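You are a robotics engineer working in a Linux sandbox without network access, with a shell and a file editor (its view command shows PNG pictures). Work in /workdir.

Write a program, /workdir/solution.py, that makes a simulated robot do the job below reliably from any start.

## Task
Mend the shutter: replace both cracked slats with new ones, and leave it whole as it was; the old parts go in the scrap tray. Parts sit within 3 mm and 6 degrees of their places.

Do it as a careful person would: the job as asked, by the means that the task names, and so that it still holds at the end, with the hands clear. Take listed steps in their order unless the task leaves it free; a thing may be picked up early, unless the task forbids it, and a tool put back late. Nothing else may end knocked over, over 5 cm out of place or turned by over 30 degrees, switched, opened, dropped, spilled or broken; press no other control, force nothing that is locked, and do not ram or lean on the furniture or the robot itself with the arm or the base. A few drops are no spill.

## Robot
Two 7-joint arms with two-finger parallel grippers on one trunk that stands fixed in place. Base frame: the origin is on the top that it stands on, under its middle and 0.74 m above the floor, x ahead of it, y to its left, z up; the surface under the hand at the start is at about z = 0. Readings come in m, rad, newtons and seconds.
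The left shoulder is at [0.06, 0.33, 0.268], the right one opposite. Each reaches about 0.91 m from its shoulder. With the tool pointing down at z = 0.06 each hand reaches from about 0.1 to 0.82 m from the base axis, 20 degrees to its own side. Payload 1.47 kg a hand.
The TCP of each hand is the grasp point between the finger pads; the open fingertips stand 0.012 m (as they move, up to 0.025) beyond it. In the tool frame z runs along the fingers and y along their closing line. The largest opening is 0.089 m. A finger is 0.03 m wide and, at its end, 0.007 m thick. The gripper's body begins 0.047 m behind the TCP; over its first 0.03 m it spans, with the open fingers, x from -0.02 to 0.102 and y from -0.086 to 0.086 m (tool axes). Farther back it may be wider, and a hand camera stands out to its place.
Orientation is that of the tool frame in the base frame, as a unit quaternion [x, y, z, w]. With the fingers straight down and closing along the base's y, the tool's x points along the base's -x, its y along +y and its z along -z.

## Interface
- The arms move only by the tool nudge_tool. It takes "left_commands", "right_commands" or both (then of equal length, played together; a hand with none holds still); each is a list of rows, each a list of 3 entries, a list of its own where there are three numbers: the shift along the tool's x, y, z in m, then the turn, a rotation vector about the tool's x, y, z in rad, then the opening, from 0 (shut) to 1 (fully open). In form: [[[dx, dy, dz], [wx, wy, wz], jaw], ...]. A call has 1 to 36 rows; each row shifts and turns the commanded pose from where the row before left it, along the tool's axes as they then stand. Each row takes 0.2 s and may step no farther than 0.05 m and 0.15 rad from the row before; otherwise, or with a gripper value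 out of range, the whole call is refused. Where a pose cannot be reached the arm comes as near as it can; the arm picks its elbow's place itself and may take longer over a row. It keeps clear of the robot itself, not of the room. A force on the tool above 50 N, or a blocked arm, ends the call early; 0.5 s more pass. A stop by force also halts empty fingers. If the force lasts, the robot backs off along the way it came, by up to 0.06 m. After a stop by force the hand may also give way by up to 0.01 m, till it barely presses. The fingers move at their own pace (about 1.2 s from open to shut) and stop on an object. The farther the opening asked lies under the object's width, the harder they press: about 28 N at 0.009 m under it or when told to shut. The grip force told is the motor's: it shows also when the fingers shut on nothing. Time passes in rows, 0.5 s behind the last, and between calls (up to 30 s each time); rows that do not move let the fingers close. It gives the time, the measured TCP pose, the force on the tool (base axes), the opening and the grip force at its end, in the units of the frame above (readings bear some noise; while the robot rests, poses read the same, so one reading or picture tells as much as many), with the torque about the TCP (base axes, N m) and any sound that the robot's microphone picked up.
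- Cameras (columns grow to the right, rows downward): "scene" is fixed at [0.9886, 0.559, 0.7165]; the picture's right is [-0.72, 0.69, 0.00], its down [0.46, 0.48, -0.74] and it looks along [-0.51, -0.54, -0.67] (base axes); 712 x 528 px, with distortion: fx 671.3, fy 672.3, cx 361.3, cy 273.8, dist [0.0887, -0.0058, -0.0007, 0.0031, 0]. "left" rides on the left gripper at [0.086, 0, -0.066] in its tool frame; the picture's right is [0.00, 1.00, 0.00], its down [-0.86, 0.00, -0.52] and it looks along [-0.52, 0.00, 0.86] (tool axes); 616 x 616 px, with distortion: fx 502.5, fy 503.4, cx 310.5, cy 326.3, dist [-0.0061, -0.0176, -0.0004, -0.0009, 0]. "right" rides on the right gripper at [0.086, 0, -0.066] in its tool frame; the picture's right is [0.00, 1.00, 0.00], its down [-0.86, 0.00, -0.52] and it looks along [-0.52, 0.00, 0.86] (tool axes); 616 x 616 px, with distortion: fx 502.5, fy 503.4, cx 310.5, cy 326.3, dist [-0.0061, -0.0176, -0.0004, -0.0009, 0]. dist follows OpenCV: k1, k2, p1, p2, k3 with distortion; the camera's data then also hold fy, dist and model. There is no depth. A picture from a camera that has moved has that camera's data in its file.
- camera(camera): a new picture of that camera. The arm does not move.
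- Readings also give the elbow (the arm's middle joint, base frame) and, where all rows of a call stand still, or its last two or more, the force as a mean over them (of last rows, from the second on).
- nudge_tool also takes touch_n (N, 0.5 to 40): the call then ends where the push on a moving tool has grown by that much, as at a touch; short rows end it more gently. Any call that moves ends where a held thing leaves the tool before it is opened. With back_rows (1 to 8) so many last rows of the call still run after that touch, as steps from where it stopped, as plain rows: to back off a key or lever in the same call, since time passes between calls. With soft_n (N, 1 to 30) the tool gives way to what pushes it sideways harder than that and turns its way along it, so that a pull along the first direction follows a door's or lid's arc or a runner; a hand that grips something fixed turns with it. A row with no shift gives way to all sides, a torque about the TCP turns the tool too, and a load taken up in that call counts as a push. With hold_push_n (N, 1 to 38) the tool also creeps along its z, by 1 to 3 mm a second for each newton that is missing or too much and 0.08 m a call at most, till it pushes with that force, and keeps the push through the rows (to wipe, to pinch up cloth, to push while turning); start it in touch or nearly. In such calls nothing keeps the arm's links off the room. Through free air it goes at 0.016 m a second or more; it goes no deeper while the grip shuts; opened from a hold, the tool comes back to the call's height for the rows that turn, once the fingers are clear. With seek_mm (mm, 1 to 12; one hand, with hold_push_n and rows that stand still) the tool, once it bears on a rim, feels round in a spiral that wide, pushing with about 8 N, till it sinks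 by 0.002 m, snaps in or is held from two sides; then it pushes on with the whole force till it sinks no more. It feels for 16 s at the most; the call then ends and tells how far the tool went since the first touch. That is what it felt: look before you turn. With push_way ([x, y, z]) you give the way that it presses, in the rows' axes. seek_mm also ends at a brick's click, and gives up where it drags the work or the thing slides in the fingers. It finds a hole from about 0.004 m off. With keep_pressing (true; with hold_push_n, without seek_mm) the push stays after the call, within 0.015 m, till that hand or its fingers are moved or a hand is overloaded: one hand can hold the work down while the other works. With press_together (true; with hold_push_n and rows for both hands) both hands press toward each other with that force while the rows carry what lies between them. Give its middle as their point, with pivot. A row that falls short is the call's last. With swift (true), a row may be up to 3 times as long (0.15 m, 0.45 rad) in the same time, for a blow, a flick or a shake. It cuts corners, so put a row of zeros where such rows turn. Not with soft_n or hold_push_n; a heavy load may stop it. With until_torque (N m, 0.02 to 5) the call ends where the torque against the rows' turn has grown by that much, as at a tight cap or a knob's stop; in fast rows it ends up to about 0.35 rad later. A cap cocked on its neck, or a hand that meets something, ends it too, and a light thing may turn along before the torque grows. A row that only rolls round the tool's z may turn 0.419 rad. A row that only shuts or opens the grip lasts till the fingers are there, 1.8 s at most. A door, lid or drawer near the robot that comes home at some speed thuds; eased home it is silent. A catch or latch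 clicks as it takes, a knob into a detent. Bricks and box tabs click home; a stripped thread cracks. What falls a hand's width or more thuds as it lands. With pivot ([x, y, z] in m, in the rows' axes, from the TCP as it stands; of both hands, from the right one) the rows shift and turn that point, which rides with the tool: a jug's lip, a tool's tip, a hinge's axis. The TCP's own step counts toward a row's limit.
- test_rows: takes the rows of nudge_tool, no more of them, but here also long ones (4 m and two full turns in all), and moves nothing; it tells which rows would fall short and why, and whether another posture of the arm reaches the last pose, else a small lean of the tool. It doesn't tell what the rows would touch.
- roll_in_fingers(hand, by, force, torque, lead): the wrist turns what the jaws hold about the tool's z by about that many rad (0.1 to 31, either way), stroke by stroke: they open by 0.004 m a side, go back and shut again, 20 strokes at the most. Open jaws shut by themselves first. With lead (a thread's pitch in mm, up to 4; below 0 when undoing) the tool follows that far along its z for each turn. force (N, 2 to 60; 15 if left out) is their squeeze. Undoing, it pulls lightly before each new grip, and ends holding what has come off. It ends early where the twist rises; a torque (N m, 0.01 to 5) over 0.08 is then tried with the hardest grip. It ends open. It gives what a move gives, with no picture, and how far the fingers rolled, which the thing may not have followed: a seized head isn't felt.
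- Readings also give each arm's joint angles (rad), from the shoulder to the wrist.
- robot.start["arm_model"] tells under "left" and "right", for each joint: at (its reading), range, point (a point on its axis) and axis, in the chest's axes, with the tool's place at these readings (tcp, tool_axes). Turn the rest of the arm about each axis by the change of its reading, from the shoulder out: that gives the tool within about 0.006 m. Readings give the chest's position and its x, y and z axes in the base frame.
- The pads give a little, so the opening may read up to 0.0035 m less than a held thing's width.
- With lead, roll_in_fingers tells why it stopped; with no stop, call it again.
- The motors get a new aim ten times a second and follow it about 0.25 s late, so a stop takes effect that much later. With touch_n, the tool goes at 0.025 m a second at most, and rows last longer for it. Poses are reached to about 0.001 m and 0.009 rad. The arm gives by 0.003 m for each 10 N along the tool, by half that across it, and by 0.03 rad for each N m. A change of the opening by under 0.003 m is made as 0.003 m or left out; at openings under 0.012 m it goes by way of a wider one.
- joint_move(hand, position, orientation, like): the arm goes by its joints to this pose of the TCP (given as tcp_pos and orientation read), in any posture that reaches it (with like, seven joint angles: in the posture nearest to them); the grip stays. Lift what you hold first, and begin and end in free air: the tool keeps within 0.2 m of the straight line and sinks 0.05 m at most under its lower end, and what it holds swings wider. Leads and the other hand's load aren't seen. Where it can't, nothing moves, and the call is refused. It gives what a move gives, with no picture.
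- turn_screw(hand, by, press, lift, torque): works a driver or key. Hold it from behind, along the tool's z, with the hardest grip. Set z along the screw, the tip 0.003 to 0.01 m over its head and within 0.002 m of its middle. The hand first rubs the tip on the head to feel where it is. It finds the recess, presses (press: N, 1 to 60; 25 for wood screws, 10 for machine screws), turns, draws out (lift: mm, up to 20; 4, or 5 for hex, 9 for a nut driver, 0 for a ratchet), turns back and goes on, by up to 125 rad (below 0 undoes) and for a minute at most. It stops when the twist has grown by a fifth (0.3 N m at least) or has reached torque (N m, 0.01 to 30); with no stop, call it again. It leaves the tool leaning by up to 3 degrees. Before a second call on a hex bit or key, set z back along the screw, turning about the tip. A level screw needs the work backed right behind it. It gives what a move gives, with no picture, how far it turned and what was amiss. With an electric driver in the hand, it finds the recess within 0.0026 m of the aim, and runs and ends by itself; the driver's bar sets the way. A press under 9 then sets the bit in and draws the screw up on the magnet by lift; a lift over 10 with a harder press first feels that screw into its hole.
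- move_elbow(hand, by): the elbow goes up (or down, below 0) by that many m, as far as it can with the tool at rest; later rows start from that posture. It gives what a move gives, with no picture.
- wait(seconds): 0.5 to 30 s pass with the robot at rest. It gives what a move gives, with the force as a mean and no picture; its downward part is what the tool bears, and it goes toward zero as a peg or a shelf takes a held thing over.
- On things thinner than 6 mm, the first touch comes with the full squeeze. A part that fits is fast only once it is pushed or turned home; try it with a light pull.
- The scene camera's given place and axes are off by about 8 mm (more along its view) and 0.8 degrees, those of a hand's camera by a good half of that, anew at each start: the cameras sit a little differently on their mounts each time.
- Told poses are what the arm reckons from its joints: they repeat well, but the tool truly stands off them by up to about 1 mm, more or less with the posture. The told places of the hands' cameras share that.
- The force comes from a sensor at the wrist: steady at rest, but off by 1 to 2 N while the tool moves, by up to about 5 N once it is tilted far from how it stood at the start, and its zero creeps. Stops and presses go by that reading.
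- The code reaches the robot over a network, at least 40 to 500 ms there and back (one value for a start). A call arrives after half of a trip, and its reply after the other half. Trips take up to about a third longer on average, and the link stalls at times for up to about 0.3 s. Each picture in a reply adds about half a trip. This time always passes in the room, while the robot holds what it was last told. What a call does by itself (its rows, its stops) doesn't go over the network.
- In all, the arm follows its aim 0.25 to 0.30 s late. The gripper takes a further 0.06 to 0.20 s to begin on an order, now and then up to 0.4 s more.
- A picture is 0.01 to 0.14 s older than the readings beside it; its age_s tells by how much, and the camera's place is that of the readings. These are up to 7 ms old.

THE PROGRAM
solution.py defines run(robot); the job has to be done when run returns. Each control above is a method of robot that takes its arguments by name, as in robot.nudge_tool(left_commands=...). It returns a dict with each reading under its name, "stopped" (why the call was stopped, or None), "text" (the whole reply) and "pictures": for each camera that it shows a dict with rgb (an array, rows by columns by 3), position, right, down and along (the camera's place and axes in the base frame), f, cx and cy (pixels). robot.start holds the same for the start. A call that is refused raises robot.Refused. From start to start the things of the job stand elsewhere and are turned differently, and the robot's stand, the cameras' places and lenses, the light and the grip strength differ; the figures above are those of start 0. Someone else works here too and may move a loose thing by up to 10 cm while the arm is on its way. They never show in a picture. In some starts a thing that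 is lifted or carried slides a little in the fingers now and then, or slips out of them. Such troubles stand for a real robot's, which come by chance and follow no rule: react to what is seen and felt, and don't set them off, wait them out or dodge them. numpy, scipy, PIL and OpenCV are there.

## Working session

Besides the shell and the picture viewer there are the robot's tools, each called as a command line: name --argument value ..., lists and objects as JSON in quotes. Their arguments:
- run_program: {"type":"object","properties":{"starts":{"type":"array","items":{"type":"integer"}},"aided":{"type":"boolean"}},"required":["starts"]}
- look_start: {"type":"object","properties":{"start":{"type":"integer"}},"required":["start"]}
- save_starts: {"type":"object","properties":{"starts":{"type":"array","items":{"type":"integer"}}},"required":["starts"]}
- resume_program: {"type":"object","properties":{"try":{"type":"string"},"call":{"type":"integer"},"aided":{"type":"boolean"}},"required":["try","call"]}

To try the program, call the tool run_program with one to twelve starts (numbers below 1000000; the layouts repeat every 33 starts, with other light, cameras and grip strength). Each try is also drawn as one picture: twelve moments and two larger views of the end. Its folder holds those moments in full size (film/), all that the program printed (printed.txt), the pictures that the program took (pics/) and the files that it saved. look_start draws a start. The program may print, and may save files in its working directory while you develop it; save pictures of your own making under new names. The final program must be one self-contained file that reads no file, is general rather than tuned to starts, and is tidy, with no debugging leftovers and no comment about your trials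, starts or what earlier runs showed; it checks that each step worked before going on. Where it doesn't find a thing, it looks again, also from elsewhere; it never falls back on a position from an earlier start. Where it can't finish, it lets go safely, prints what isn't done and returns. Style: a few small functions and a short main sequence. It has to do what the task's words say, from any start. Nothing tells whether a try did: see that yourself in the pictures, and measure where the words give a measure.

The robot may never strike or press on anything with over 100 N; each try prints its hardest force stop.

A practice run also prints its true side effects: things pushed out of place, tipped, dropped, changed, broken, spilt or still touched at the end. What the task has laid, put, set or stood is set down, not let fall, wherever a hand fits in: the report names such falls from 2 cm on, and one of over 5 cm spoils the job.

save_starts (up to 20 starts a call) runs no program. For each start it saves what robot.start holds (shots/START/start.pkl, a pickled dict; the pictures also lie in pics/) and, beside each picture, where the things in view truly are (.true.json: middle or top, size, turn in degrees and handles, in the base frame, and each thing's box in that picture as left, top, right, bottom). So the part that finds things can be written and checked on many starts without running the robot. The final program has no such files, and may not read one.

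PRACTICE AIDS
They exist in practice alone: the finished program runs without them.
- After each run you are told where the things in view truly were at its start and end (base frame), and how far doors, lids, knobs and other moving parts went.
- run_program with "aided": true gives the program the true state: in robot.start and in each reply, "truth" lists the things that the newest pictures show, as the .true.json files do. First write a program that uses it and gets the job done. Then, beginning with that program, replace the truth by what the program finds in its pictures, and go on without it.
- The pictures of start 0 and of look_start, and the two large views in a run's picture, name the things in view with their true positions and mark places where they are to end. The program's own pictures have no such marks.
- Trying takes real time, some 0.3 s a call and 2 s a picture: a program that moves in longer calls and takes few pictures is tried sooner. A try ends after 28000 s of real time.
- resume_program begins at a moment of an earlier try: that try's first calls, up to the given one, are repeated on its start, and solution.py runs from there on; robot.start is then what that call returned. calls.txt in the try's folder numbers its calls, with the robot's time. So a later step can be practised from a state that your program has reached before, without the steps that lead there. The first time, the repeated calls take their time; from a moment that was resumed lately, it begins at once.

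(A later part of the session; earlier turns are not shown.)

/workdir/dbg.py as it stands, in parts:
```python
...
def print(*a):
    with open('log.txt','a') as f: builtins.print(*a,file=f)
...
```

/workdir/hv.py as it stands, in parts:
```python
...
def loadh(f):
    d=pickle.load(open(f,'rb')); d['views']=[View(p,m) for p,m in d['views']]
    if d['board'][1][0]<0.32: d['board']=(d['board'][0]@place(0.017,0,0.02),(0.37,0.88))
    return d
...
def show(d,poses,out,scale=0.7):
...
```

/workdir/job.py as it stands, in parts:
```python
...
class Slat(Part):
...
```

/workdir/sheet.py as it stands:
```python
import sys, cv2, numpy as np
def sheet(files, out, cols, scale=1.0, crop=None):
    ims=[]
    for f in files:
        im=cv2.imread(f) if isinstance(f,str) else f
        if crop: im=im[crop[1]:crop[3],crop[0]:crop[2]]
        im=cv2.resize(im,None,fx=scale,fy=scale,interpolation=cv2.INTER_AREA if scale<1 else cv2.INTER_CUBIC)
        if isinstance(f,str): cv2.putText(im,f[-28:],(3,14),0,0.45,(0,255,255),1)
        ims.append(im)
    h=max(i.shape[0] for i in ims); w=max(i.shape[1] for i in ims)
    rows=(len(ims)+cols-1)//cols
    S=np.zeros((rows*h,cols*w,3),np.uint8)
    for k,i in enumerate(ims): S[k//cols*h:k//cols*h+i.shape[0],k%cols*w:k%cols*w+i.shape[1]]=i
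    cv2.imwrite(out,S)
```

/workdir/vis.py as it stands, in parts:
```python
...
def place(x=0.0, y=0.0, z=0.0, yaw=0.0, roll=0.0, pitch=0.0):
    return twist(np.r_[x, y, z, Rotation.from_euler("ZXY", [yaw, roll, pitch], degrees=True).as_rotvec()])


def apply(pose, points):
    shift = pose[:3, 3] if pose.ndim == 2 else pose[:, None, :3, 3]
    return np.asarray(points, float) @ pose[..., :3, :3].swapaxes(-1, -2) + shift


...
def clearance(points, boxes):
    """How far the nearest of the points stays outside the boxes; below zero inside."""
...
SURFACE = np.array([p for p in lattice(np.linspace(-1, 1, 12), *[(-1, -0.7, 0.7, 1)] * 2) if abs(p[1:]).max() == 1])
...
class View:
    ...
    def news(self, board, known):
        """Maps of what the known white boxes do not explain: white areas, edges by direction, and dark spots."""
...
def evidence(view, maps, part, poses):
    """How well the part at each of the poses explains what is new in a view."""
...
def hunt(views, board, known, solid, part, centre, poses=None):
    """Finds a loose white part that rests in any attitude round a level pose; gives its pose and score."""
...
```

```bash
cd /workdir && sed -n 420,731p job.py
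```

```text
        note("tray", pose, quality)
        if quality > 0.35:
            for part in self.parts:
                if part.state == "scrapped":
                    part.pose = levelled(pose) @ inv(self.tray) @ part.pose
            self.tray = levelled(pose)
        return quality

    def sight_tray(self):
        """Looks at the tray, from farther off if need be; gives the view."""
        for height in (0.1, 0.17, 0.24):
            self.arm.go(self.tray @ place(-0.01, 0.03 + 0.7 * height, height, roll=145))
            view = self.arm.look()
            if self.find_tray([view]) > 0.5:
                return view
        raise Trouble("the scrap tray is not to be seen")

    def sight_gripped(self, part, view, guess):
        """The pose of a part between the fingers of either hand, where it may have slid."""
        slack = (0.004, 0.001, 0.004, 0.01, 0.05, 0.01) if abs(guess[2, 2]) > 0.7 else (0.004, 0.003, 0.001) + (0.03,) * 3
        pose, quality = fit([view], part.outline, [guess @ place(x) for x in (0, 0.008, -0.008, 0.016, -0.016)], slack)
        note("held", np.round(untwist(inv(guess) @ pose) * ([1000] * 3 + [57.3] * 3), 2), quality)
        check(quality > 0.5, "the part is not to be seen in the fingers")
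        return pose

    def sight_held(self, part, view):
        part.held = inv(self.sight_gripped(part, view, self.arm.pose @ inv(part.held))) @ self.arm.pose

    def sight_lying(self, part, view):
        """Looks for the part where it was left, and searches for it if it is not there."""
        upward = np.abs(part.pose[2, :3]) > 0.7
        slack = np.r_[np.where(upward, 0.001, 0.01), 0.03, np.where(upward[1:], 0.05, 0.003)]
        pose, quality = fit([view], part.outline, [part.pose], slack)
        note("lying", pose, quality)
        if quality > 0.75:
            part.pose, part.state = pose, "found"
        else:
            self.search(part)

    def scan(self, part, guess):
        """Searches round a guessed pose from several sides; gives the best pose and its score."""
        x, y, _ = apply(inv(self.shutter), guess[:3, 3])
        views = self.arm.look_at(self.shutter @ place(np.clip(x, -0.06, 0.1), np.clip(y, -0.3, 0.36)))
        check(views, "the hand's camera cannot get there")
        if y < -0.14:
            self.find_tray(views)
        board = (self.shutter @ BOARD[0], BOARD[1])
        pose, score = hunt(views, board, self.whites(part), self.obstacles(part, GROOVED), part, levelled(guess))
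        note("scan", pose, score)
        dump(views=views, solid=self.obstacles(part, GROOVED), board=board, boxes=self.whites(part), size=part.size, centre=levelled(guess), pose=pose)
        return pose, score

    def search(self, part):
        """Looks round the part's last place, and then all over the board."""
        nearby = [self.shutter @ place(0, y) @ inv(self.shutter) @ part.pose for y in (0, -0.12, 0.12)]
        part.state, results = "lost", []
        for guess in nearby + [self.shutter @ place(0.02, y) for y in (-0.25, -0.08, 0.1, 0.28)]:
            pose, score = self.scan(part, guess)
            if score > 0.3 and norm(pose[:2, 3] - guess[:2, 3]) > 0.06:
                pose, score = self.scan(part, pose)
            results.append((pose, score))
            if score > 0.6:
                break
        pose, score = max(results, key=lambda result: result[1])
        if score < 0.35:
            raise Missing("the part is not to be found")
        seated = part.seat is not None and apart(self.shutter @ part.seat, facing(pose, self.shutter @ part.seat)) < 0.005
        part.pose, part.state = (self.shutter @ part.seat, "seated") if seated else (pose, "found")

    # Handling.

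    def fetch(self, part):
        """Takes a part in the left hand, from wherever it is, and lifts it clear of the work."""
        if part.state == "lying":
            self.arm.width = part.size[1] + 0.016
            self.arm.go(raised(levelled(part.pose) @ part.grasp, 0.13))
            self.sight_lying(part, self.arm.look())
        if part.state == "seated":
            self.pull(part)
        if part.state == "found":
            self.arm.pick(part, self.obstacles(part), self.heading())
        self.arm.lift(part)
        self.park_helper()

    def pull(self, part):
        """Draws a part out of its seat; for a strip, the right hand holds the frame down."""
        arm, helper = self.arm, self.helper
        arm.width = part.size[1] + 0.016
        arm.go(part.pose @ raised(type(part).grasp, 0.065))
        self.sight_shutter(arm.look())
        if isinstance(part, Strip):
            helper.width = 0
            helper.go(self.over(0, -0.148, 0.2, 180))
            helper.go(self.over(0, -0.148, 0.082, 180))
            helper.move(self.over(0, -0.148, 0.06, 180), 0.004, touch_n=4)
            helper.back(-0.006, 0.002)
        arm.go(part.pose @ raised(part.grasp, 0.03), within=0.0015)
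        arm.move(part.pose @ part.grasp, 0.005, touch_n=5)
        arm.close_on(part)
        arm.back(0.012, 0.002)

    def park_helper(self):
        if apart(self.helper.pose, PARK) > 0.02:
            if self.helper.holding:
                self.helper.let_go()
            self.helper.back(0.08)
            self.helper.rise(0.2)
            self.helper.unwind(PARK)

    def regrasp(self, part):
        """The right hand takes the part by its end and turns it upright; the left one takes it again."""
        arm, helper = self.arm, self.helper
        meeting = place(*self.shutter[:2, 3], 0.14, yaw=90)
        arm.go(meeting @ place(part.held[0, 3], 0, 0.02, roll=180))
        self.sight_held(part, arm.look())
        part.pose = facing(arm.pose @ inv(part.held), meeting @ place(roll=60))
        end = place(0.008 - part.size[0] / 2, roll=180, pitch=90)
        helper.width = part.size[1] + 0.03
        helper.go(part.pose @ end @ place(z=-0.08))
        helper.move(part.pose @ end, 0.005, touch_n=4)
        helper.grip(part.size[1])
        part.state = "lost"
        arm.jaws(arm.opening + 0.02)
        arm.back(0.07)
        helper.go(meeting @ end)
        part.pose, arm.width = helper.pose @ inv(end), part.size[1] + 0.025
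        arm.go(part.pose @ raised(part.grasp, 0.05))
        part.pose = self.sight_gripped(part, arm.look(), part.pose)
        arm.move(part.pose @ part.grasp, 0.005, touch_n=4)
        arm.close_on(part)
        helper.jaws(part.size[1] + 0.03)
        self.park_helper()

    def square_up(self, slat):
        """Presses the held slat's edge onto the frame's rail, so that it lies level in the fingers."""
        x, rest = slat.held[0, 3], FRAME_Z + slat.size[2] / 2
        self.arm.go(self.over(x, 0.147, rest + 0.06))
        self.arm.move(self.over(x, 0.147, rest + 0.005), 0.003, touch_n=12)
        slat.held = place(x, 0, apply(inv(self.shutter), self.arm.pose[:3, 3])[2] - rest, roll=180)
        self.arm.back(0.03)

    def line_up(self, part, peep, sides):
        """Holds the part near its seat and measures both in one picture; gives the seat's pose."""
        self.arm.go(self.shutter @ part.seat @ peep @ part.held)
        view = self.arm.look()
        self.sight_shutter(view, sides)
        self.sight_held(part, view)
        return self.shutter @ part.seat

    def sink(self, part, seat, step, force, leeway):
        """Lowers the held part into its seat and lets it go there; tells whether it went in."""
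        self.arm.move(seat @ place(z=-0.004) @ part.held, step, touch_n=force)
        note("in", untwist(inv(seat) @ self.arm.pose @ inv(part.held)) * 1000)
        if (inv(seat) @ self.arm.pose @ inv(part.held))[2, 3] > leeway:
            return False
        self.arm.jaws(part.size[1] + 0.013)
        part.pose, part.state = self.shutter @ part.seat, "seated"
        return True

    def slot_in(self, slat):
        """Enters the slat's far end into its groove, moves it up to the groove's bottom and swings the near end in."""
        seat = self.line_up(slat, place(-0.008, 0, 0.06), (1, -1))
        corner = place(*slat.size / 2 * (1, 0, -1))
        for x, z, pitch in ((-0.0018, 0.046, 4), (-0.0018, 0.032, 4), (0.0013, 0.031, 4), (0.0013, 0.027, 0)):
            tool = seat @ place(x, 0, z) @ corner @ place(pitch=pitch) @ inv(corner) @ slat.held
            if z > 0.04:
                self.arm.go(tool, within=0.001)
            else:
                self.arm.move(tool, 0.002, touch_n=8)
        if not self.sink(slat, seat, 0.004, 8, 0.007):
            self.arm.go(seat @ place(z=0.07) @ slat.held, 0.008)
            raise Trouble("the slat does not enter its grooves")

    def peg_on(self, strip, side):
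        """Sets the strip's holes on the pegs; where they miss, measures again and aims a little aside."""
        for aside in [(0, 0)] * 2 + RANDOM.normal(0, 0.0006, (3, 2)).tolist():
            seat = self.line_up(strip, place(0, 0.04 * side, 0.02), (side,)) @ place(*aside)
            self.arm.go(seat @ place(z=0.02) @ strip.held)
            self.arm.go(seat @ place(z=0.013) @ strip.held, within=0.0006)
            if self.sink(strip, seat, 0.0013, 5, 0.004):
                return
            self.arm.go(seat @ place(z=0.02) @ strip.held, 0.01)
        raise Trouble("the strip does not go on its pegs")

    def press(self, part, force):
        """Presses a seated part home with the shut fingertips; gives how far it then stands out."""
        arm, top = self.arm, levelled(self.shutter) @ part.seat @ place(z=part.size[2] / 2 + tips(0), roll=180)
        arm.back(0.035)
        arm.jaws(0)
        arm.go(top @ place(z=-0.014), within=0.0015)
        arm.move(top @ place(z=0.006), 0.002, touch_n=4)
        proud = -apply(inv(top), arm.pose[:3, 3])[2]
        if force:
            arm.send(np.zeros((10, 6)), hold_push_n=force)
        note("pressed", proud * 1000, arm.heard)
        arm.back(0.04)
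        return proud

    # The steps of the job.

    def fetch_upright(self, part):
        self.fetch(part)
        if not part.upright():
            self.regrasp(part)

    def remove_strip(self, strip, side):
        self.fetch_upright(strip)
        spot = self.shutter @ STRIP_SPOTS[side]
        self.arm.go(raised(spot @ strip.held, CARRY_Z - BOARD_Z))
        self.sight_held(strip, self.arm.look())
        self.arm.put_down(strip, spot)

    def in_tray(self, slat):
        ends = apply(inv(self.tray) @ slat.pose, [(x * slat.size[0] / 2, 0, 0) for x in (1, -1)])
        return slat.state == "found" and (np.abs(ends) < (0.107, 0.052, 0.035)).all()

    def lay_in_tray(self, slat, spot):
        flat = self.tray @ spot
        leaning = flat @ place(0, 0.0015, -0.018, roll=55) @ place(z=0.018)
        slat.arm.put_down(slat, leaning if slat.upright() else flat)
        slat.pose = flat

    def scrap_slat(self, slat, spot):
        """The left hand lays an old slat in the tray; the right one does so if it has fallen on that side."""
        if not self.in_tray(slat):
            if slat.state == "found" and apply(inv(self.shutter), slat.pose[:3, 3])[1] < -0.04:
                self.arm.go(self.over(0.03, 0.2, 0.25))
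                self.helper.go(self.over(0.03, -0.3, 0.2, 45))
                self.helper.pick(slat, self.obstacles(slat), self.heading())
                self.helper.lift(slat)
            else:
                self.fetch_upright(slat)
                self.sight_held(slat, self.sight_tray())
            self.lay_in_tray(slat, spot)
            self.park_helper()
            self.sight_lying(slat, self.sight_tray())
            check(self.in_tray(slat), "the old slat is not in the tray")
        slat.state = "scrapped"

    def fit_slat(self, slat, seat):
        slat.seat = seat
        if slat.state != "seated":
            self.fetch_upright(slat)
            if slat.tries:
                self.square_up(slat)
            self.slot_in(slat)
        if not any(-0.005 < self.press(slat, force) < 0.002 for force in (0, 10, 0)):
            slat.state = "lost"
            raise Trouble("the new slat is not down in its grooves")

    def fit_strip(self, strip, side):
        if strip.state == "held":
            self.remove_strip(strip, side)
        self.fetch_upright(strip)
        self.peg_on(strip, side)
        self.arm.heard = ""
        for force in (28, 34, 38):
            self.press(strip, force)
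            if "snap" in self.arm.heard:
                return
        raise Trouble("the strip did not snap home")

    def insist(self, step, part, *arguments):
        """Runs a step on a part. After trouble, finds the part again and starts over."""
        for part.tries in range(10):
            try:
                if part.tries:
                    self.recover(part)
                return step(part, *arguments)
            except Missing:
                raise
            except Trouble as trouble:
                note("TROUBLE", trouble)
                last = trouble
        raise last

    def recover(self, part):
        if part.state == "held" and self.arm.holding:
            return self.park_helper()
        if part.state == "held":
            part.pose = part.arm.pose @ inv(part.held)
        self.free_hands()
        if part.state != "seated":
            self.search(part)

    def free_hands(self):
        if not self.arm.holding:
            self.arm.let_go()
        self.park_helper()
        if self.arm.holding:
            self.arm.let_go()


def mend(job):
    cracked = job.survey()
    for side, strip in job.strips.items():
        job.insist(job.remove_strip, strip, side)
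    for old, new, spot in zip(cracked, job.spares, TRAY_SPOTS):
        job.insist(job.scrap_slat, old, spot)
        job.insist(job.fit_slat, new, old.seat)
    for side in (-1, 1):
        job.insist(job.fit_strip, job.strips[side], side)
    job.arm.rise(0.25)


def run(robot):
    job = Job(robot)
    try:
        mend(job)
    except Trouble as why:
        print("NOT DONE:", why)
        job.free_hands()
```

```bash
cd /workdir && cat solution.py devsolution.py dbg.py he.py hv.py ev; ls runs/020_start1 | head -50
```

```text
import sys; sys.path.insert(0,'/workdir')
import job, dbg
job.note=dbg.note; job.dump=dbg.dump
def run(robot):
    seed=int(abs(robot.start['left_tcp_pos'][0]*1e4+robot.start['right_tcp_pos'][1]*1e6))+int(robot.start['pictures']['scene']['rgb'].sum())
    job.run(dbg.Spy(robot, dbg.Dropper(seed,0.2,3)))
import sys; sys.path.insert(0,'/workdir')
import job, dbg
job.note=dbg.note; job.dump=dbg.dump
def run(robot):
    job.run(dbg.Spy(robot))
"""Development wrapper: logs every call, and the truth where there is one. The program itself never sees the truth."""
import numpy as np, pickle, sys, builtins, time
np.set_printoptions(precision=4,suppress=True,linewidth=200)
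def print(*a):
    with open('log.txt','a') as f: builtins.print(*a,file=f)
SPY=None
class Spy:
    def __init__(s,robot,drop=None):
        global SPY; SPY=s
        s.r=robot; s.start=dict(robot.start); s.Refused=robot.Refused; s.n=0; s.known=[]; s.drop=drop; s.T=None; s.last=None
        s.truth(s.start.pop('truth',None))
    def truth(s,T):
        if T: s.T=T
        for t in T or []:
            if 'centre' not in t or 'yaw' not in t or t['centre'][2]<-0.1 and 'sl' not in t['name'] and 'strip' not in t['name']: continue
            same=[k for k in s.known if k['name']==t['name'] and np.linalg.norm(np.subtract(k['centre'],t['centre']))<0.0025 and abs(k['tilt']-t['tilt'])<4]
            if not same:
                if s.n: print('      TRUE',t['name'],t['centre'],'yaw',t['yaw'],'tilt',t['tilt'],t['foot_top_z'])
                s.known.append(t)
    def __getattr__(s,name):
        def call(**kw):
            s.n+=1
            f=sys._getframe(1); names=[]
            while f and f.f_code.co_name not in('run','mend'): names.append(f.f_code.co_name); f=f.f_back
            where='>'.join(n for n in names[::-1] if n not in('send','move','insist','<listcomp>','<dictcomp>','<lambda>','<genexpr>'))
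            r=s.drop(s,where,kw) if s.drop and name=='nudge_tool' else None
            if r is None: r=getattr(s.r,name)(**kw)
            if name=='camera':
                pickle.dump(dict(r,last=s.last),open(f'p{s.n:03d}.pkl','wb')); print(f'{s.n:3d} PIC {kw["camera"]} {where}')
            else:
                h='left' if 'left_commands' in kw or kw.get('hand')=='left' else 'right'
                if h+'_tcp_pos' in r:
                    s.last={k:v for k,v in r.items() if k not in('text','pictures','truth')}
                    st=r['stopped'] or ''
                    if 'as much as was asked' in st: st='TOUCH'
                    print(f"{s.n:3d} {h[0]} t={r['time_s']:.0f} {where} p={r[h+'_tcp_pos']} f={r[h+'_ft_force']} o={r[h+'_opening']} {r.get('heard','')} {st and 'STOP '+st}")
                else: print(s.n,name,r['text'])
                if 'left_elbow' in r:
                    with open('joints.txt','a') as f: builtins.print(repr((s.n,where,r['left_joint angles'],r['right_joint angles'])),file=f)
            r=dict(r); s.truth(r.pop('truth',None))
            return r
        return call
def note(*a):
    out=[]
    for x in a:
        if isinstance(x,np.ndarray) and x.shape==(4,4):
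            from scipy.spatial.transform import Rotation
            out.append(f"{x[:3,3]} ypr={np.round(Rotation.from_matrix(x[:3,:3]).as_euler('ZXY',degrees=True),2)}")
        elif isinstance(x,(float,np.floating)): out.append(f'{x:.3f}')
        else: out.append(str(x))
    print('    #',*out)
def dump(views,**k):
    pickle.dump(dict(k,views=[(v.lens,v.mount) for v in views],truth=SPY.T),open(f'h{SPY.n:03d}.pkl','wb'))
class Dropper:
    """Test rig: lets go of the carried part at a random row, to exercise the recovery."""
    def __init__(s,seed,chance,most=99,only=''): s.g=np.random.default_rng(seed); s.chance=chance; s.left=most; s.only=only
    def __call__(s,spy,where,kw):
        import re
        rows=kw.get('left_commands')
        if not rows or not spy.last or rows[0][2]>0 or spy.last['left_opening']<0.004 or len(kw)>1 or not s.left: return
        if any(w in where for w in('jaws','regrasp','let_go','press')) or not re.search(s.only,where): return
        if where.endswith('pull>back') : return
        length=sum(np.linalg.norm(r[0]) for r in rows)
        if s.g.random()>s.chance*(length+0.02)/0.3: return
        s.left-=1; k=int(s.g.integers(len(rows))); w=(spy.last['left_opening']+0.012)/0.089
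        print('    DROP',where,k,'of',len(rows))
        spy.r.nudge_tool(left_commands=rows[:k]+[[r[0],r[1],w] for r in rows[k:k+3]])
        spy.r.nudge_tool(left_commands=[[[0,0,-0.03],[0,0,0],w]])
        r=dict(spy.r.nudge_tool(left_commands=[[[0,0,0],[0,0,0],0]])); r['stopped']='the held thing left the tool'
        return r
"""offline evaluation of hunt"""
from hv import *
import job, vis, os, re
cv2.setNumThreads(1)
from multiprocessing import Pool
def target(d):
    kind='strip' if d['size'][0]>0.2 else 'slat'
    c=[t for t in d['truth'] if kind in t['name'] and 'centre' in t and min(norm(p[:3,3]-t['centre']) for p,s in d['boxes'])>0.008]
    return c[0] if len(c)==1 else None
def solid(d):
    if 'solid' in d: return d['solid']
    sh=d['board'][0]@inv(job.BOARD[0]); tr=sh@place(0.01,-0.31)
    fr=[(sh@place(side*0.1,0,0.028),(0.03,0.34,0.036)) for side in (1,-1)]
    return [(sh@p,s) for p,s in job.FIXTURES]+[(tr@p,s) for p,s in job.TRAY]+fr+d['boxes'][2:]
def partof(d): return job.Strip() if d['size'][0]>0.2 else job.Slat()
def one(f):
    d=loadh(f); t=target(d)
    if t is None: return None
    t0=time.time(); pose,score=hunt(d['views'],d['board'],d['boxes'],solid(d),partof(d),d['centre'])
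    strip=d['size'][0]>0.2
    T=np.array([place(*t['centre'],yaw=t['yaw']-(0 if strip else 90),roll=(0 if strip else 90)+k*t['tilt']) for k in (1,-1,0)]*30)
    tp,ts=hunt(d['views'],d['board'],d['boxes'],solid(d),partof(d),d['centre'],T) if len(sys.argv)>2 else (T[0],0)
    pickle.dump(tp,open(f.replace('/h','/t'),'wb'))
    pickle.dump(pose,open(f.replace('/h','/o'),'wb'))
    off=np.abs(apply(inv(d['centre']),t['centre'])[:2]).max()
    e=apply(inv(levelled(pose)),t['centre'])-(0,0,pose[2,3])
    strip=d['size'][0]>0.2
    tilt=np.degrees(np.arccos(abs(pose[2,2 if strip else 1]))); tt=min(t['tilt'],180-t['tilt'])
    dy=(yawof(pose)-t['yaw']-(0 if strip else 90)+90)%180-90
    bad='BAD' if abs(e[0])>0.008 or abs(e[1])>0.004 or abs(e[2])>0.003 or abs(tilt-tt)>10 else ''
    return f"{f[5:-4]:18s}{'strip' if strip else 'slat '} off {off*1000:3.0f} z {t['centre'][2]*1000:2.0f} score {score:.2f}/{ts:.2f}({norm(tp[:3,3]-t['centre'])*1000:.0f}) err {np.round(e*1000)} yaw {dy:.0f} tilt {tilt:.0f}/{tt} {time.time()-t0:.0f}s {bad}"
if __name__=='__main__':
    fs=[f for f in sorted(glob.glob('runs/*/h*.pkl')) if re.search(sys.argv[1],f)]
    with Pool(2) as p:
        for r in p.imap(one,fs):
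            if r: print(r,flush=True)
from dv import *
import sys, time
from sheet import sheet
def loadh(f):
    d=pickle.load(open(f,'rb')); d['views']=[View(p,m) for p,m in d['views']]
    if d['board'][1][0]<0.32: d['board']=(d['board'][0]@place(0.017,0,0.02),(0.37,0.88))
    return d
def wire(im,view,pose,size,col):
    w=view.project(apply(pose,WIRES*np.array(size)/2)).round().astype(np.int32)
    cv2.polylines(im,list(w),False,col,1,cv2.LINE_AA)
def show(d,poses,out,scale=0.7):
    ims=[];ims2=[];ims3=[]
    for v in d['views']:
        im=v.lens['rgb'][:,:,::-1].copy()
        for p,c in zip(poses,((255,0,0),(0,200,0))): wire(im,v,p,d['size'],c)
        a,c,s,sp=v.news(d['board'],d['boxes']); e=np.hypot(c,s)
        m=np.dstack([np.clip(-a,0,1)*90,np.clip(a,0,1)*150,e*255]); m=np.maximum(m,sp[...,None]*255)
        ims.append(im); ims2.append(np.uint8(m))
    sheet(ims+ims2,out,len(ims),scale)
if __name__=='__main__':
    import os
    f='runs/'+sys.argv[1]+'.pkl'
    d=loadh(f); o=f.replace('/h','/o')
    show(d,[pickle.load(open(o,'rb')) if os.path.exists(o) else d['pose']],'v/h.png')
#!/bin/bash
# events around drops
for d in /workdir/runs/$1; do echo "== $(basename $d)"; awk '
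/TRUE/ && /slat|strip/ {t=$0; sub(/tilt [0-9]+ /,"&@",t); sub(/@.*/,"",t); next}
/TRUE/ && /leaflet|scrap tray/ {print; next}
/# plan left -1.[0-9]* \[-?0\. +-?0\. / {next}
/# in / { if ($0 ~ /\[/) {gsub(/\[|\]/," "); if ($5>4) printf "in(%.1f %.1f %.1f) ", $3,$4,$5}; next}
/TROUBLE the part slipped/ {print " slip"; next}
/DROP|TROUBLE|# scan|# plan|# drag|STOP [^Tt]|STOP th[^e]|regrasp>grip/ { if ($0 ~ /# scan/ && t) {print t; t=""}; print; next}
' $d/log.txt | sed 's/, /,/g; s/  */ /g; s/\[ /[/g; s/fetch_upright>//; s/stopped in row [0-9]* //' | cut -c1-${2:-170}; tail -2 $d/printed.txt 2>/dev/null; done
calls.txt
film
film.png
h056.pkl
h087.pkl
h093.pkl
h099.pkl
h106.pkl
h112.pkl
h118.pkl
h124.pkl
joints.txt
log.txt
p004.pkl
p006.pkl
p008.pkl
p010.pkl
p012.pkl
p027.pkl
p034.pkl
p052.pkl
p054.pkl
p056.pkl
p064.pkl
p071.pkl
p083.pkl
p085.pkl
p087.pkl
p089.pkl
p091.pkl
p093.pkl
p095.pkl
p097.pkl
p099.pkl
p101.pkl
p104.pkl
p106.pkl
p108.pkl
p110.pkl
p112.pkl
p114.pkl
p116.pkl
p118.pkl
p120.pkl
p122.pkl
p124.pkl
pics
printed.txt
solution.py
```

```bash
cd /workdir && ./ev '020_start1' && python hv.py 020_start1/h087
```

```text
== 020_start1
 DROP remove_strip>go 4 of 12
 slip
 TRUE cover strip [0.425,0.072,0.053] yaw 60.0 tilt 0 
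 # scan [0.4258 0.0717 0.0525] ypr=[59.68 0.89 -0.07] 0.895
 # plan left -1.600 [0. 0. 1.5 -0. -0. 0. ] 0.040
 DROP scrap_slat>sight_tray>go 2 of 7
 slip
 TRUE cracked slat [0.497,-0.087,0.045] yaw 118.0 tilt 54 
 # scan [0.4982 -0.0788 0.0696] ypr=[9.27 -5.63 -9.5 ] 0.094
 # scan [0.5151 -0.1525 0.0646] ypr=[-0.1 -7.74 0.12] 0.041
 # scan [0.4974 -0.0872 0.0539] ypr=[4.16 -35.43 -9.19] 0.141
 # scan [0.515 -0.1043 0.0788] ypr=[5.22 1.34 -15.9 ] 0.049
 # scan [0.4974 -0.0863 0.0578] ypr=[5.71 -34.66 -5.8 ] 0.111
 # scan [0.5173 0.1569 0.0507] ypr=[-178.29 87.33 177.83] 0.027
 # scan [0.5418 0.5109 0.0239] ypr=[100.21 -11.17 3.25] 0.030
NOT DONE: the part is not to be found
```

View /workdir/v/h.png

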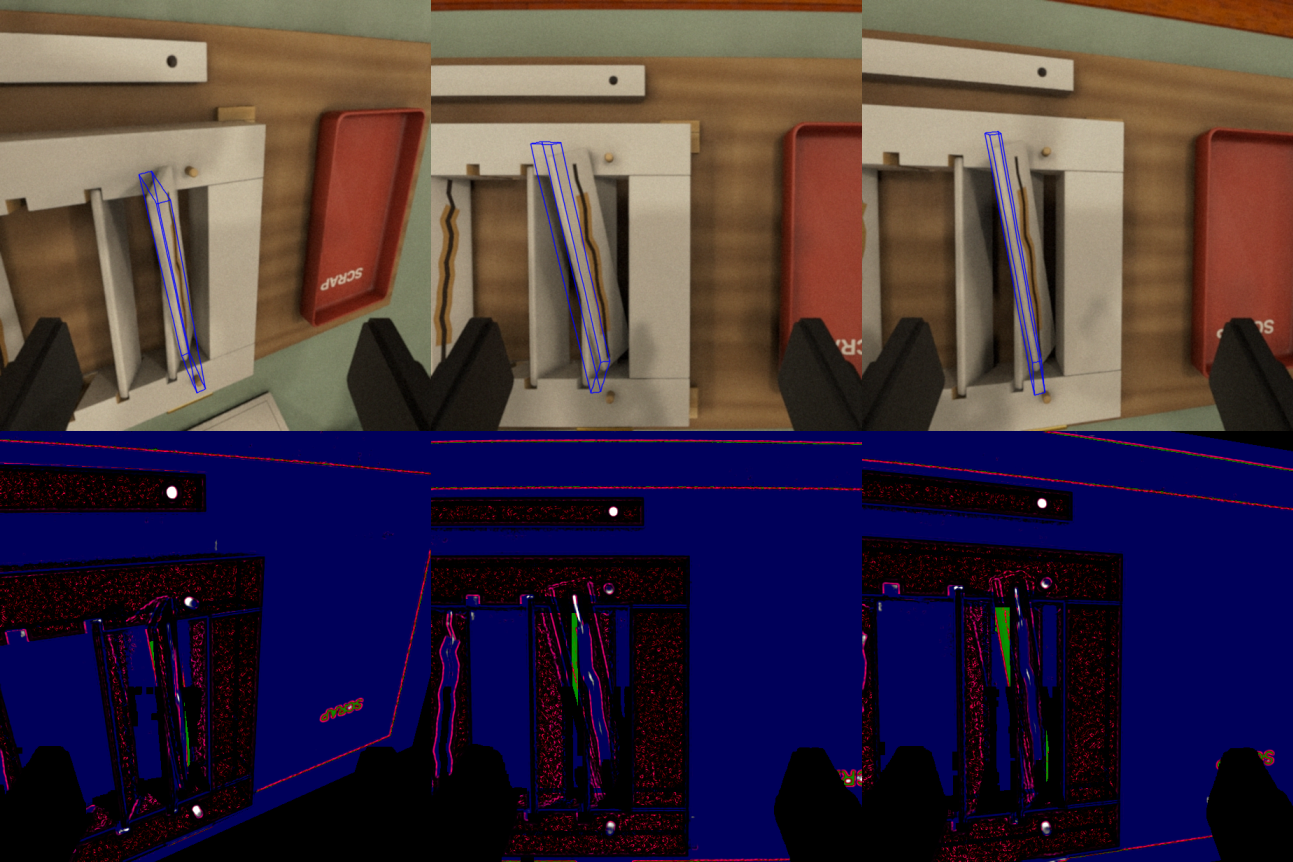

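```bash
cd /workdir && cat dv.py && cat > t10.py <<'E'
from hv import *
import job
d=loadh('runs/020_start1/h087.pkl')
ims=[cv2.resize(v.lens['rgb'][120:600,100:420,::-1],None,fx=1.6,fy=1.6) for v in d['views']]
cv2.imwrite('v/h.png',np.hstack(ims))
print([t for t in d['truth'] if 'slat' in t['name'] and abs(t['centre'][1]+0.087)<0.03])
E
python t10.py
```

```text
from vis import *
import pickle, json, glob
np.set_printoptions(precision=4,suppress=True,linewidth=200)
def load(run,n,cam='left',mount=np.eye(4)):
    r=pickle.load(open(f'{glob.glob(f"runs/{run}*")[0]}/{n}.pkl','rb')); v=View(r['pictures'][cam],mount); v.truth=r.get('truth'); return v
def yawof(P): return np.degrees(np.arctan2(P[1,0],P[0,0]))
def draw(view,segs,dbg=None,k=0,scale=1):
    im=cv2.resize(view.lens['rgb'][:,:,::-1],None,fx=scale,fy=scale,interpolation=cv2.INTER_CUBIC)
    f=lambda p:tuple(int(round(((c+0.5)*scale-0.5)*16)) for c in p)
    for s in segs:
        a,b=view.project(s); cv2.line(im,f(a),f(b),(255,0,0),1,cv2.LINE_AA,4)
    if dbg:
        for p in dbg['hits'][k][3]: cv2.circle(im,f(p),14,(0,0,255),-1,cv2.LINE_AA,4)
    return im
def topdown(view,pose,z,ur,vr,cell=0.00025):
    gu,gv=np.meshgrid(np.arange(*ur,cell),np.arange(vr[1],vr[0],-cell))
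    px=view.project(apply(pose,np.dstack([gu,gv,np.full_like(gu,z)]))).astype(np.float32)
    return cv2.remap(view.lens['rgb'][:,:,::-1].copy(),px[...,0],px[...,1],cv2.INTER_CUBIC)
import re
def calib(run):
    L=open(glob.glob(f"runs/{run}")[0]+'/log.txt').read()
    m=re.search(r'# survey \[(.*?)\] ypr=\[(.*?)\] \S+ \[(.*?)\]',L)
    p,a,mt=[np.array(g.split(),float) for g in m.groups()]
    return place(*p,*a), twist(mt/1000)
def grid(im,ur,vr,cell,step=0.01):
    im=im.copy()
    for u in np.arange(np.ceil(ur[0]/step)*step,ur[1],step):
        x=int((u-ur[0])/cell); cv2.line(im,(x,0),(x,im.shape[0]),(255,255,0) if round(u/step)%5==0 else (120,120,0),1)
        if round(u/step)%5==0: cv2.putText(im,f'{u:.2f}',(x,12),0,0.45,(0,255,255),1)
    for v in np.arange(np.ceil(vr[0]/step)*step,vr[1],step):
        y=int((vr[1]-v)/cell); cv2.line(im,(0,y),(im.shape[1],y),(255,255,0) if round(v/step)%5==0 else (120,120,0),1)
        if round(v/step)%5==0: cv2.putText(im,f'{v:.2f}',(0,y),0,0.45,(0,255,255),1)
    return im
[{'name': 'shutter slat', 'centre': [0.486, -0.09, 0.03], 'size': [0.036, 0.168, 0.007], 'yaw': 90.0, 'tilt': 54, 'foot_top_z': [0.013, 0.046]}, {'name': 'cracked slat', 'centre': [0.497, -0.087, 0.045], 'size': [0.036, 0.168, 0.007], 'yaw': 118.0, 'tilt': 54, 'foot_top_z': [0.008, 0.082]}]
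```

View /workdir/v/h.png

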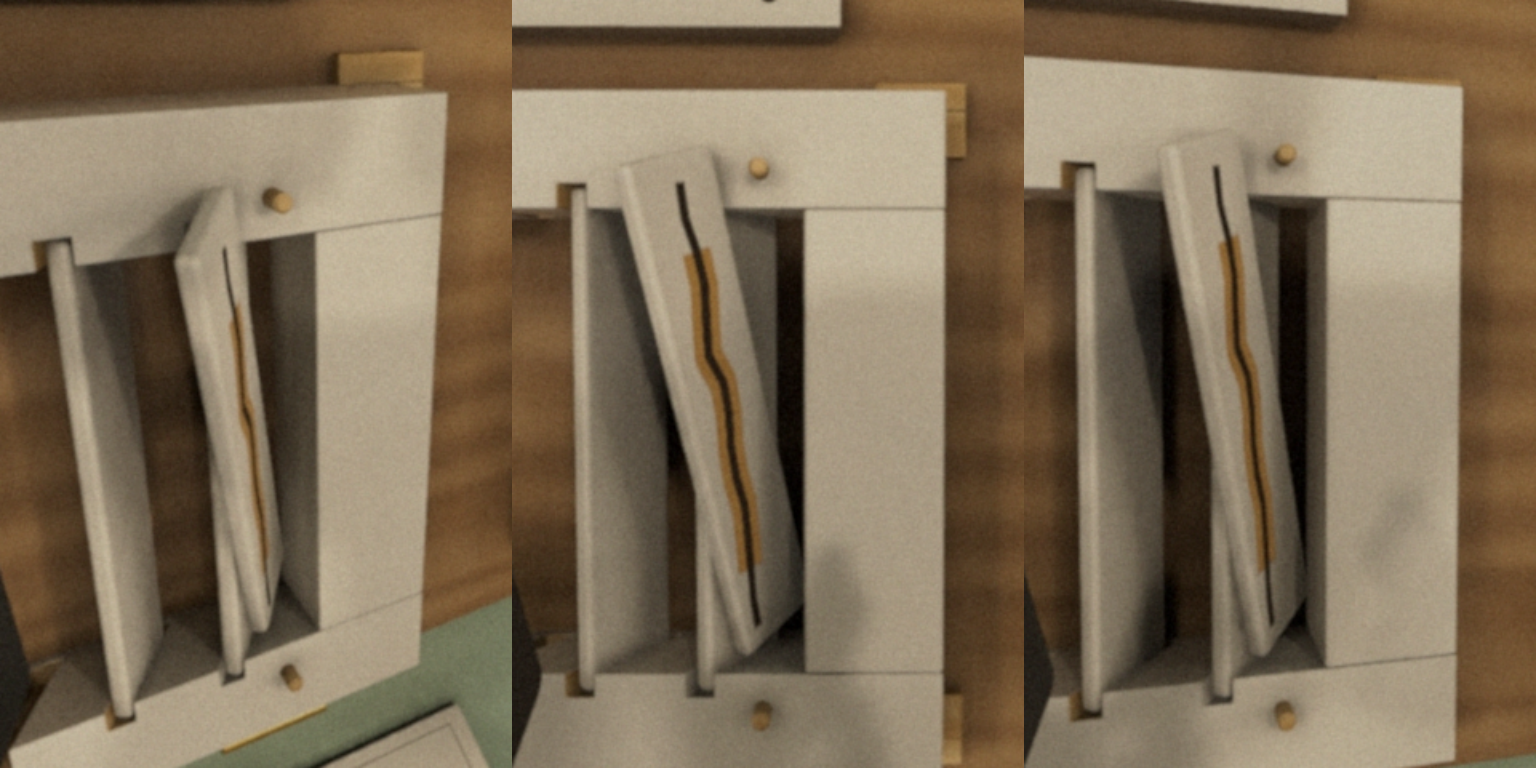

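```bash
cd /workdir && cat > t10.py <<'E'
from hv import *
import job
d=loadh('runs/020_start1/h087.pkl')
part=job.Slat()
T=np.array([place(0.497,-0.087,0.045,roll=-35,pitch=p) for p in (-12,-14,-16,-18)]*20)
tp,ts=hunt(d['views'],d['board'],d['boxes'],d['solid'],part,d['centre'],T)
print(tp[:3,3],Rotation.from_matrix(tp[:3,:3]).as_euler('ZXY',degrees=True),ts)
for P in list(T[:4])+[tp]:
    print([evidence(v,[cv2.GaussianBlur(m,(0,0),1) for m in v.news(d['board'],d['boxes'])],part,P[None]) for v in d['views']], clearance(apply(P,SURFACE*part.size/2),d['solid']))
show(d,[tp,T[1]],'v/h.png')
E
python t10.py
```

```text
[ 0.4986 -0.0867  0.047 ] [ -0.4015 -37.1396 -16.3831] 0.19528086152126242
[array([0.032]), array([-0.0051]), array([0.0327])] -0.0031681843
[array([0.0711]), array([0.0388]), array([0.1468])] -0.0009049331
[array([0.0974]), array([0.151]), array([0.1997])] -0.00090600597
[array([0.0825]), array([0.1362]), array([0.157])] -0.0017405972
[array([0.1066]), array([0.246]), array([0.2336])] 9.789597e-06
```

View /workdir/v/h.png

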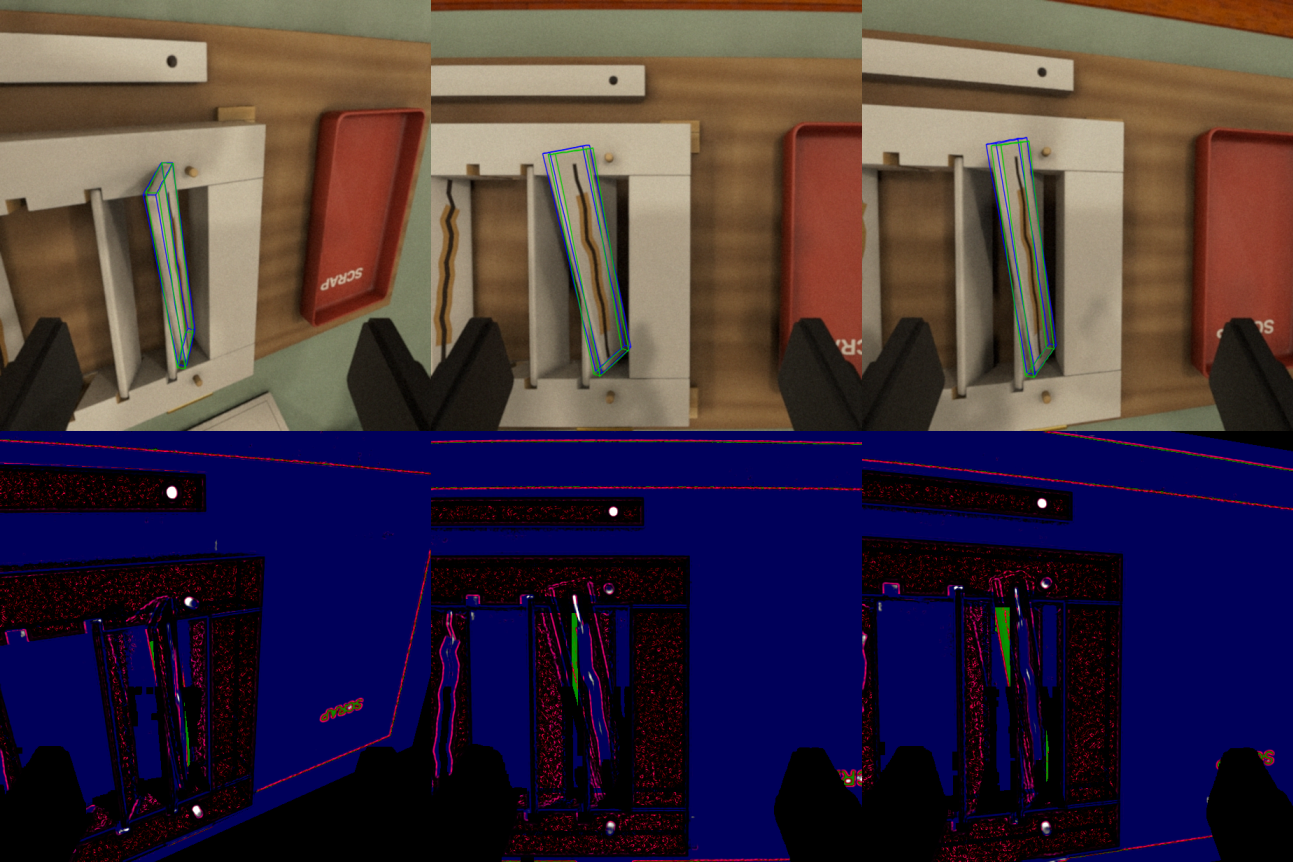

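```bash
cd /workdir && export OMP_NUM_THREADS=1 && ls runs/*/h*.pkl | wc -l && time python he.py '0(1[5-9]|20)_' | cut -c1-130
```

```text
106
016_start12/h059  strip off   1 z 17 score 2.00/0.00(0) err [-1. -0.  0.] yaw 0 tilt 0/0 6s 
016_start12/h089  slat  off  44 z 50 score 0.75/0.00(0) err [-0. -1. -0.] yaw -1 tilt 4/0 5s 
016_start12/h095  slat  off 164 z 50 score 0.11/0.00(0) err [-21.   2.  -7.] yaw -1 tilt 5/0 5s BAD
016_start12/h101  slat  off  40 z 50 score 0.78/0.00(0) err [ 0. -1. -1.] yaw -0 tilt 6/0 5s 
016_start12/h126  slat  off  72 z 18 score 1.44/0.00(0) err [-1. -1. -1.] yaw -0 tilt 1/0 5s 
016_start12/h132  slat  off   1 z 18 score 1.62/0.00(0) err [-1. -1. -1.] yaw -0 tilt 2/0 5s 
016_start12/h174  slat  off   6 z 22 score 1.11/0.00(0) err [-1. -1. -0.] yaw -0 tilt 13/18 5s 
016_start15/h176  strip off   1 z 17 score 2.44/0.00(0) err [ 0.  1. -1.] yaw -1 tilt 4/0 6s 
016_start6/h035   strip off   0 z 54 score 1.33/0.00(0) err [-1. -0. -0.] yaw 0 tilt 1/0 6s 
016_start6/h091   slat  off  17 z 18 score 1.72/0.00(0) err [-0. -2. -1.] yaw 0 tilt 3/0 5s 
016_start6/h131   slat  off  22 z 14 score 1.65/0.00(0) err [-0. -2. -1.] yaw 0 tilt 4/0 5s 
016_start6/h145   slat  off  14 z 14 score 1.69/0.00(0) err [ 0. -2. -1.] yaw 0 tilt 4/0 5s 
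016_start6/h157   slat  off   2 z 14 score 1.69/0.00(0) err [ 0. -2. -1.] yaw 0 tilt 4/0 6s 
016_start6/h171   slat  off  12 z 14 score 1.58/0.00(0) err [ 0. -2. -1.] yaw 0 tilt 4/0 6s 
016_start6/h185   slat  off  11 z 14 score 1.68/0.00(0) err [-0. -2. -1.] yaw 0 tilt 4/0 5s 
016_start6/h198   slat  off   2 z 14 score 1.66/0.00(0) err [-0. -2. -1.] yaw 0 tilt 4/0 5s 
016_start6/h212   slat  off  12 z 14 score 1.67/0.00(0) err [-0. -2. -1.] yaw 0 tilt 3/0 6s 
016_start6/h226   slat  off  11 z 14 score 1.68/0.00(0) err [-0. -2. -1.] yaw 0 tilt 4/0 6s 
016_start6/h257   slat  off   5 z 32 score 0.62/0.00(0) err [-34.  -1.  -0.] yaw 11 tilt 90/90 6s BAD
016_start6/h296   strip off   3 z 17 score 2.10/0.00(0) err [ 1. -1. -1.] yaw -0 tilt 7/0 6s 
016_start7/h056   strip off  43 z 57 score 0.52/0.00(0) err [0. 1. 1.] yaw -0 tilt 3/2 6s 
016_start7/h062   strip off  68 z 57 score 0.39/0.00(0) err [2. 1. 1.] yaw -1 tilt 3/2 6s 
016_start7/h068   strip off 154 z 57 score 0.31/0.00(0) err [-57. -87.  35.] yaw 3 tilt 37/2 6s BAD
016_start7/h074   strip off 254 z 57 score 0.23/0.00(0) err [-66. 122.   2.] yaw -85 tilt 13/2 6s BAD
016_start7/h080   strip off 102 z 57 score 0.25/0.00(0) err [-63. 102.   2.] yaw -84 tilt 14/2 6s BAD
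016_start7/h086   strip off 102 z 57 score 0.13/0.00(0) err [-79.  49. -20.] yaw 83 tilt 24/2 6s BAD
016_start7/h092   strip off 276 z 57 score 0.11/0.00(0) err [ -42. -151.   -4.] yaw 88 tilt 81/2 6s BAD
017_start2/h172   strip off  27 z 17 score 2.25/0.00(0) err [-2. -1. -1.] yaw 0 tilt 1/0 6s 
017_start2/h186   strip off  34 z 17 score 2.41/0.00(0) err [-1. -1. -2.] yaw 0 tilt 0/0 6s 
017_start2/h200   strip off  17 z 12 score 1.79/0.00(0) err [-3. -1. -3.] yaw 0 tilt 32/35 6s BAD
017_start2/h210   strip off   3 z 12 score 1.50/0.00(0) err [ -0.  -3. -10.] yaw 0 tilt 34/35 6s BAD
017_start2/h220   strip off   3 z 12 score 1.46/0.00(0) err [  1.  -4. -12.] yaw 0 tilt 34/35 6s BAD
017_start2/h234   strip off  13 z  7 score 1.38/0.00(0) err [ -0.  -2. -10.] yaw 0 tilt 0/0 6s BAD
017_start2/h247   strip off   7 z  7 score 1.60/0.00(0) err [ -0.  -4. -10.] yaw 1 tilt 0/0 5s BAD
017_start27/h070  slat  off  13 z 23 score 1.42/0.00(0) err [-2. -1. -0.] yaw -0 tilt 43/42 6s 
017_start27/h084  slat  off   2 z 14 score 1.27/0.00(0) err [-3. -1.  0.] yaw 1 tilt 3/0 6s 
017_start27/h098  slat  off  22 z 14 score 1.63/0.00(0) err [-2. -1.  0.] yaw -0 tilt 5/0 6s 
017_start27/h112  slat  off  13 z 14 score 1.49/0.00(0) err [-2. -1.  1.] yaw 1 tilt 4/0 5s 
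017_start27/h126  slat  off  10 z 14 score 1.60/0.00(0) err [-1. -1.  0.] yaw 1 tilt 4/0 6s 
017_start27/h245  strip off   1 z 17 score 2.02/0.00(0) err [-0.  2.  2.] yaw -0 tilt 1/0 6s 
020_start1/h056   strip off  49 z 53 score 0.89/0.00(0) err [-0.  1.  0.] yaw -0 tilt 1/0 6s 
020_start1/h087   slat  off  41 z 45 score 0.08/0.00(0) err [-15.  -8. -20.] yaw -20 tilt 81/54 6s BAD
020_start1/h093   slat  off 161 z 45 score 0.04/0.00(0) err [  5.  11. -10.] yaw -11 tilt 22/54 6s BAD
020_start1/h099   slat  off  79 z 45 score 0.15/0.00(0) err [-18.   0.  -6.] yaw -18 tilt 53/54 6s BAD
020_start1/h106   slat  off 153 z 45 score 0.05/0.00(0) err [ 27.  28. -24.] yaw -27 tilt 57/54 6s BAD
020_start1/h112   slat  off  17 z 45 score 0.10/0.00(0) err [ -1.  -1. -15.] yaw -19 tilt 55/54 6s BAD
020_start1/h118   slat  off 197 z 45 score 0.02/0.00(0) err [ -14. -243.  -22.] yaw -30 tilt 49/54 6s BAD
020_start1/h124   slat  off 377 z 45 score 0.02/0.00(0) err [584. 114.  19.] yaw 50 tilt 48/54 5s BAD
020_start7/h107   slat  off  37 z 50 score 0.90/0.00(0) err [-2. -1.  2.] yaw 1 tilt 1/0 6s 
020_start7/h156   slat  off  58 z 22 score 0.73/0.00(0) err [-2. -1.  0.] yaw 0 tilt 33/34 5s 
020_start7/h171   slat  off   3 z 23 score 0.87/0.00(0) err [-1. -3. -3.] yaw 0 tilt 57/40 5s BAD
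020_start7/h210   strip off   2 z 17 score 1.81/0.00(0) err [-1. -2.  2.] yaw 0 tilt 1/0 6s 
020_start9/h056   strip off  45 z 53 score 0.91/0.00(0) err [-0.  1.  0.] yaw 0 tilt 0/0 5s 
real	2m33.057s
user	4m47.766s
sys	0m9.928s
```

```bash
cd /workdir && ls runs | awk -F_ '{print $1}' | uniq -c | tr '\n' ' '; echo; grep -h "# scan" runs/0{18,19,20}*/log.txt | awk '{print $NF}' | sort -n | tr '\n' ' '; ls runs/020_start9/film | tail -3
```

```text
      1 003       1 004       1 005       1 006       2 007       1 008       3 009       1 010      10 011       3 012       3 013       4 014       1 015       6 016       3 017       2 018       1 019       4 020 
0.027 0.030 0.041 0.049 0.094 0.111 0.141 0.716 0.868 0.895 0.904 0.906 1.811 09_220s.png
10_259s.png
11_297s.png
```

```bash
cd /workdir && for d in runs/01[1-5]_*; do n=$(grep -c "left the tool\|slipped" $d/log.txt); [ $n -gt 0 ] && { echo "== $d"; grep -B1 -A6 "left the tool" $d/log.txt | grep -v "^--" | grep "left the tool\|TRUE" | cut -c1-210; }; done 2>/dev/null | head -60
```

```text
== runs/011_start11
 71 l t=114 fit_slat>go>move p=[0.5614, 0.0598, 0.097] f=[0.2, 0.0, 0.0] tq=[0.0, 0.01, 0.0] o=0.0  STOP stopped in row 5 (left hand): the held thing left the tool; the commanded pose is now the measured one
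      TRUE shutter slat [0.621, 0.134, 0.028] yaw 46.0 tilt 90 [0.01, 0.046]
== runs/011_start3
140 l t=204 fit_strip>advance>move p=[0.6379, 0.0451, 0.0952] f=[0.2, -0.3, -0.4] tq=[0.05, 0.03, 0.0] o=0.0  STOP stopped in row 4 (left hand): the held thing left the tool; the commanded pose is now the measu
== runs/011_start8
120 l t=197 fit_strip>advance>move p=[0.5399, 0.2697, 0.0962] f=[-0.3, 0.2, 0.0] tq=[-0.05, -0.05, 0.01] o=0.0  STOP stopped in row 4 (left hand): the held thing left the tool; the commanded pose is now the mea
      TRUE cover strip [0.512, 0.262, 0.017] yaw -4.0 tilt 0 [0.01, 0.023]
== runs/014_start4
117 l t=177 fit_slat>insert>go p=[0.4978, 0.0834, 0.1064] f=[0.0, -0.2, -0.1] o=0.0  STOP the held thing left the tool
      TRUE shutter slat [0.486, 0.063, 0.05] yaw 84.0 tilt 0 [0.046, 0.053]
155 l t=240 fit_slat>insert>go p=[0.508, 0.0856, 0.1084] f=[0.1, -0.1, 0.0] o=0.0  STOP the held thing left the tool
      TRUE shutter slat [0.484, 0.03, 0.029] yaw -90.0 tilt 126 [0.013, 0.046]
== runs/014_start6
 69 l t=130 scrap_slat>go p=[0.5156, -0.1324, 0.1251] f=[-0.1, -0.5, -0.3] o=0.0  STOP the held thing left the tool
      TRUE cracked slat [0.496, -0.143, 0.014] yaw 91.0 tilt 0 [0.01, 0.017]
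127 l t=240 scrap_slat>go p=[0.5159, -0.1316, 0.1251] f=[0.4, -0.5, -0.1] o=0.0  STOP the held thing left the tool
      TRUE cracked slat [0.503, -0.172, 0.014] yaw 90.0 tilt 0 [0.01, 0.017]
== runs/014_start7
 82 l t=130 fit_slat>insert>go p=[0.4961, 0.1041, 0.1179] f=[-1.0, 1.9, 1.9] o=0.0  STOP the held thing left the tool
      TRUE shutter slat [0.484, 0.076, 0.05] yaw -90.0 tilt 180 [0.046, 0.053]
113 l t=187 fit_slat>insert>go p=[0.4892, 0.0971, 0.1456] f=[-0.5, 1.5, 0.9] o=0.0  STOP the held thing left the tool
      TRUE shutter slat [0.493, 0.048, 0.048] yaw -37.0 tilt 180 [0.045, 0.052]
```

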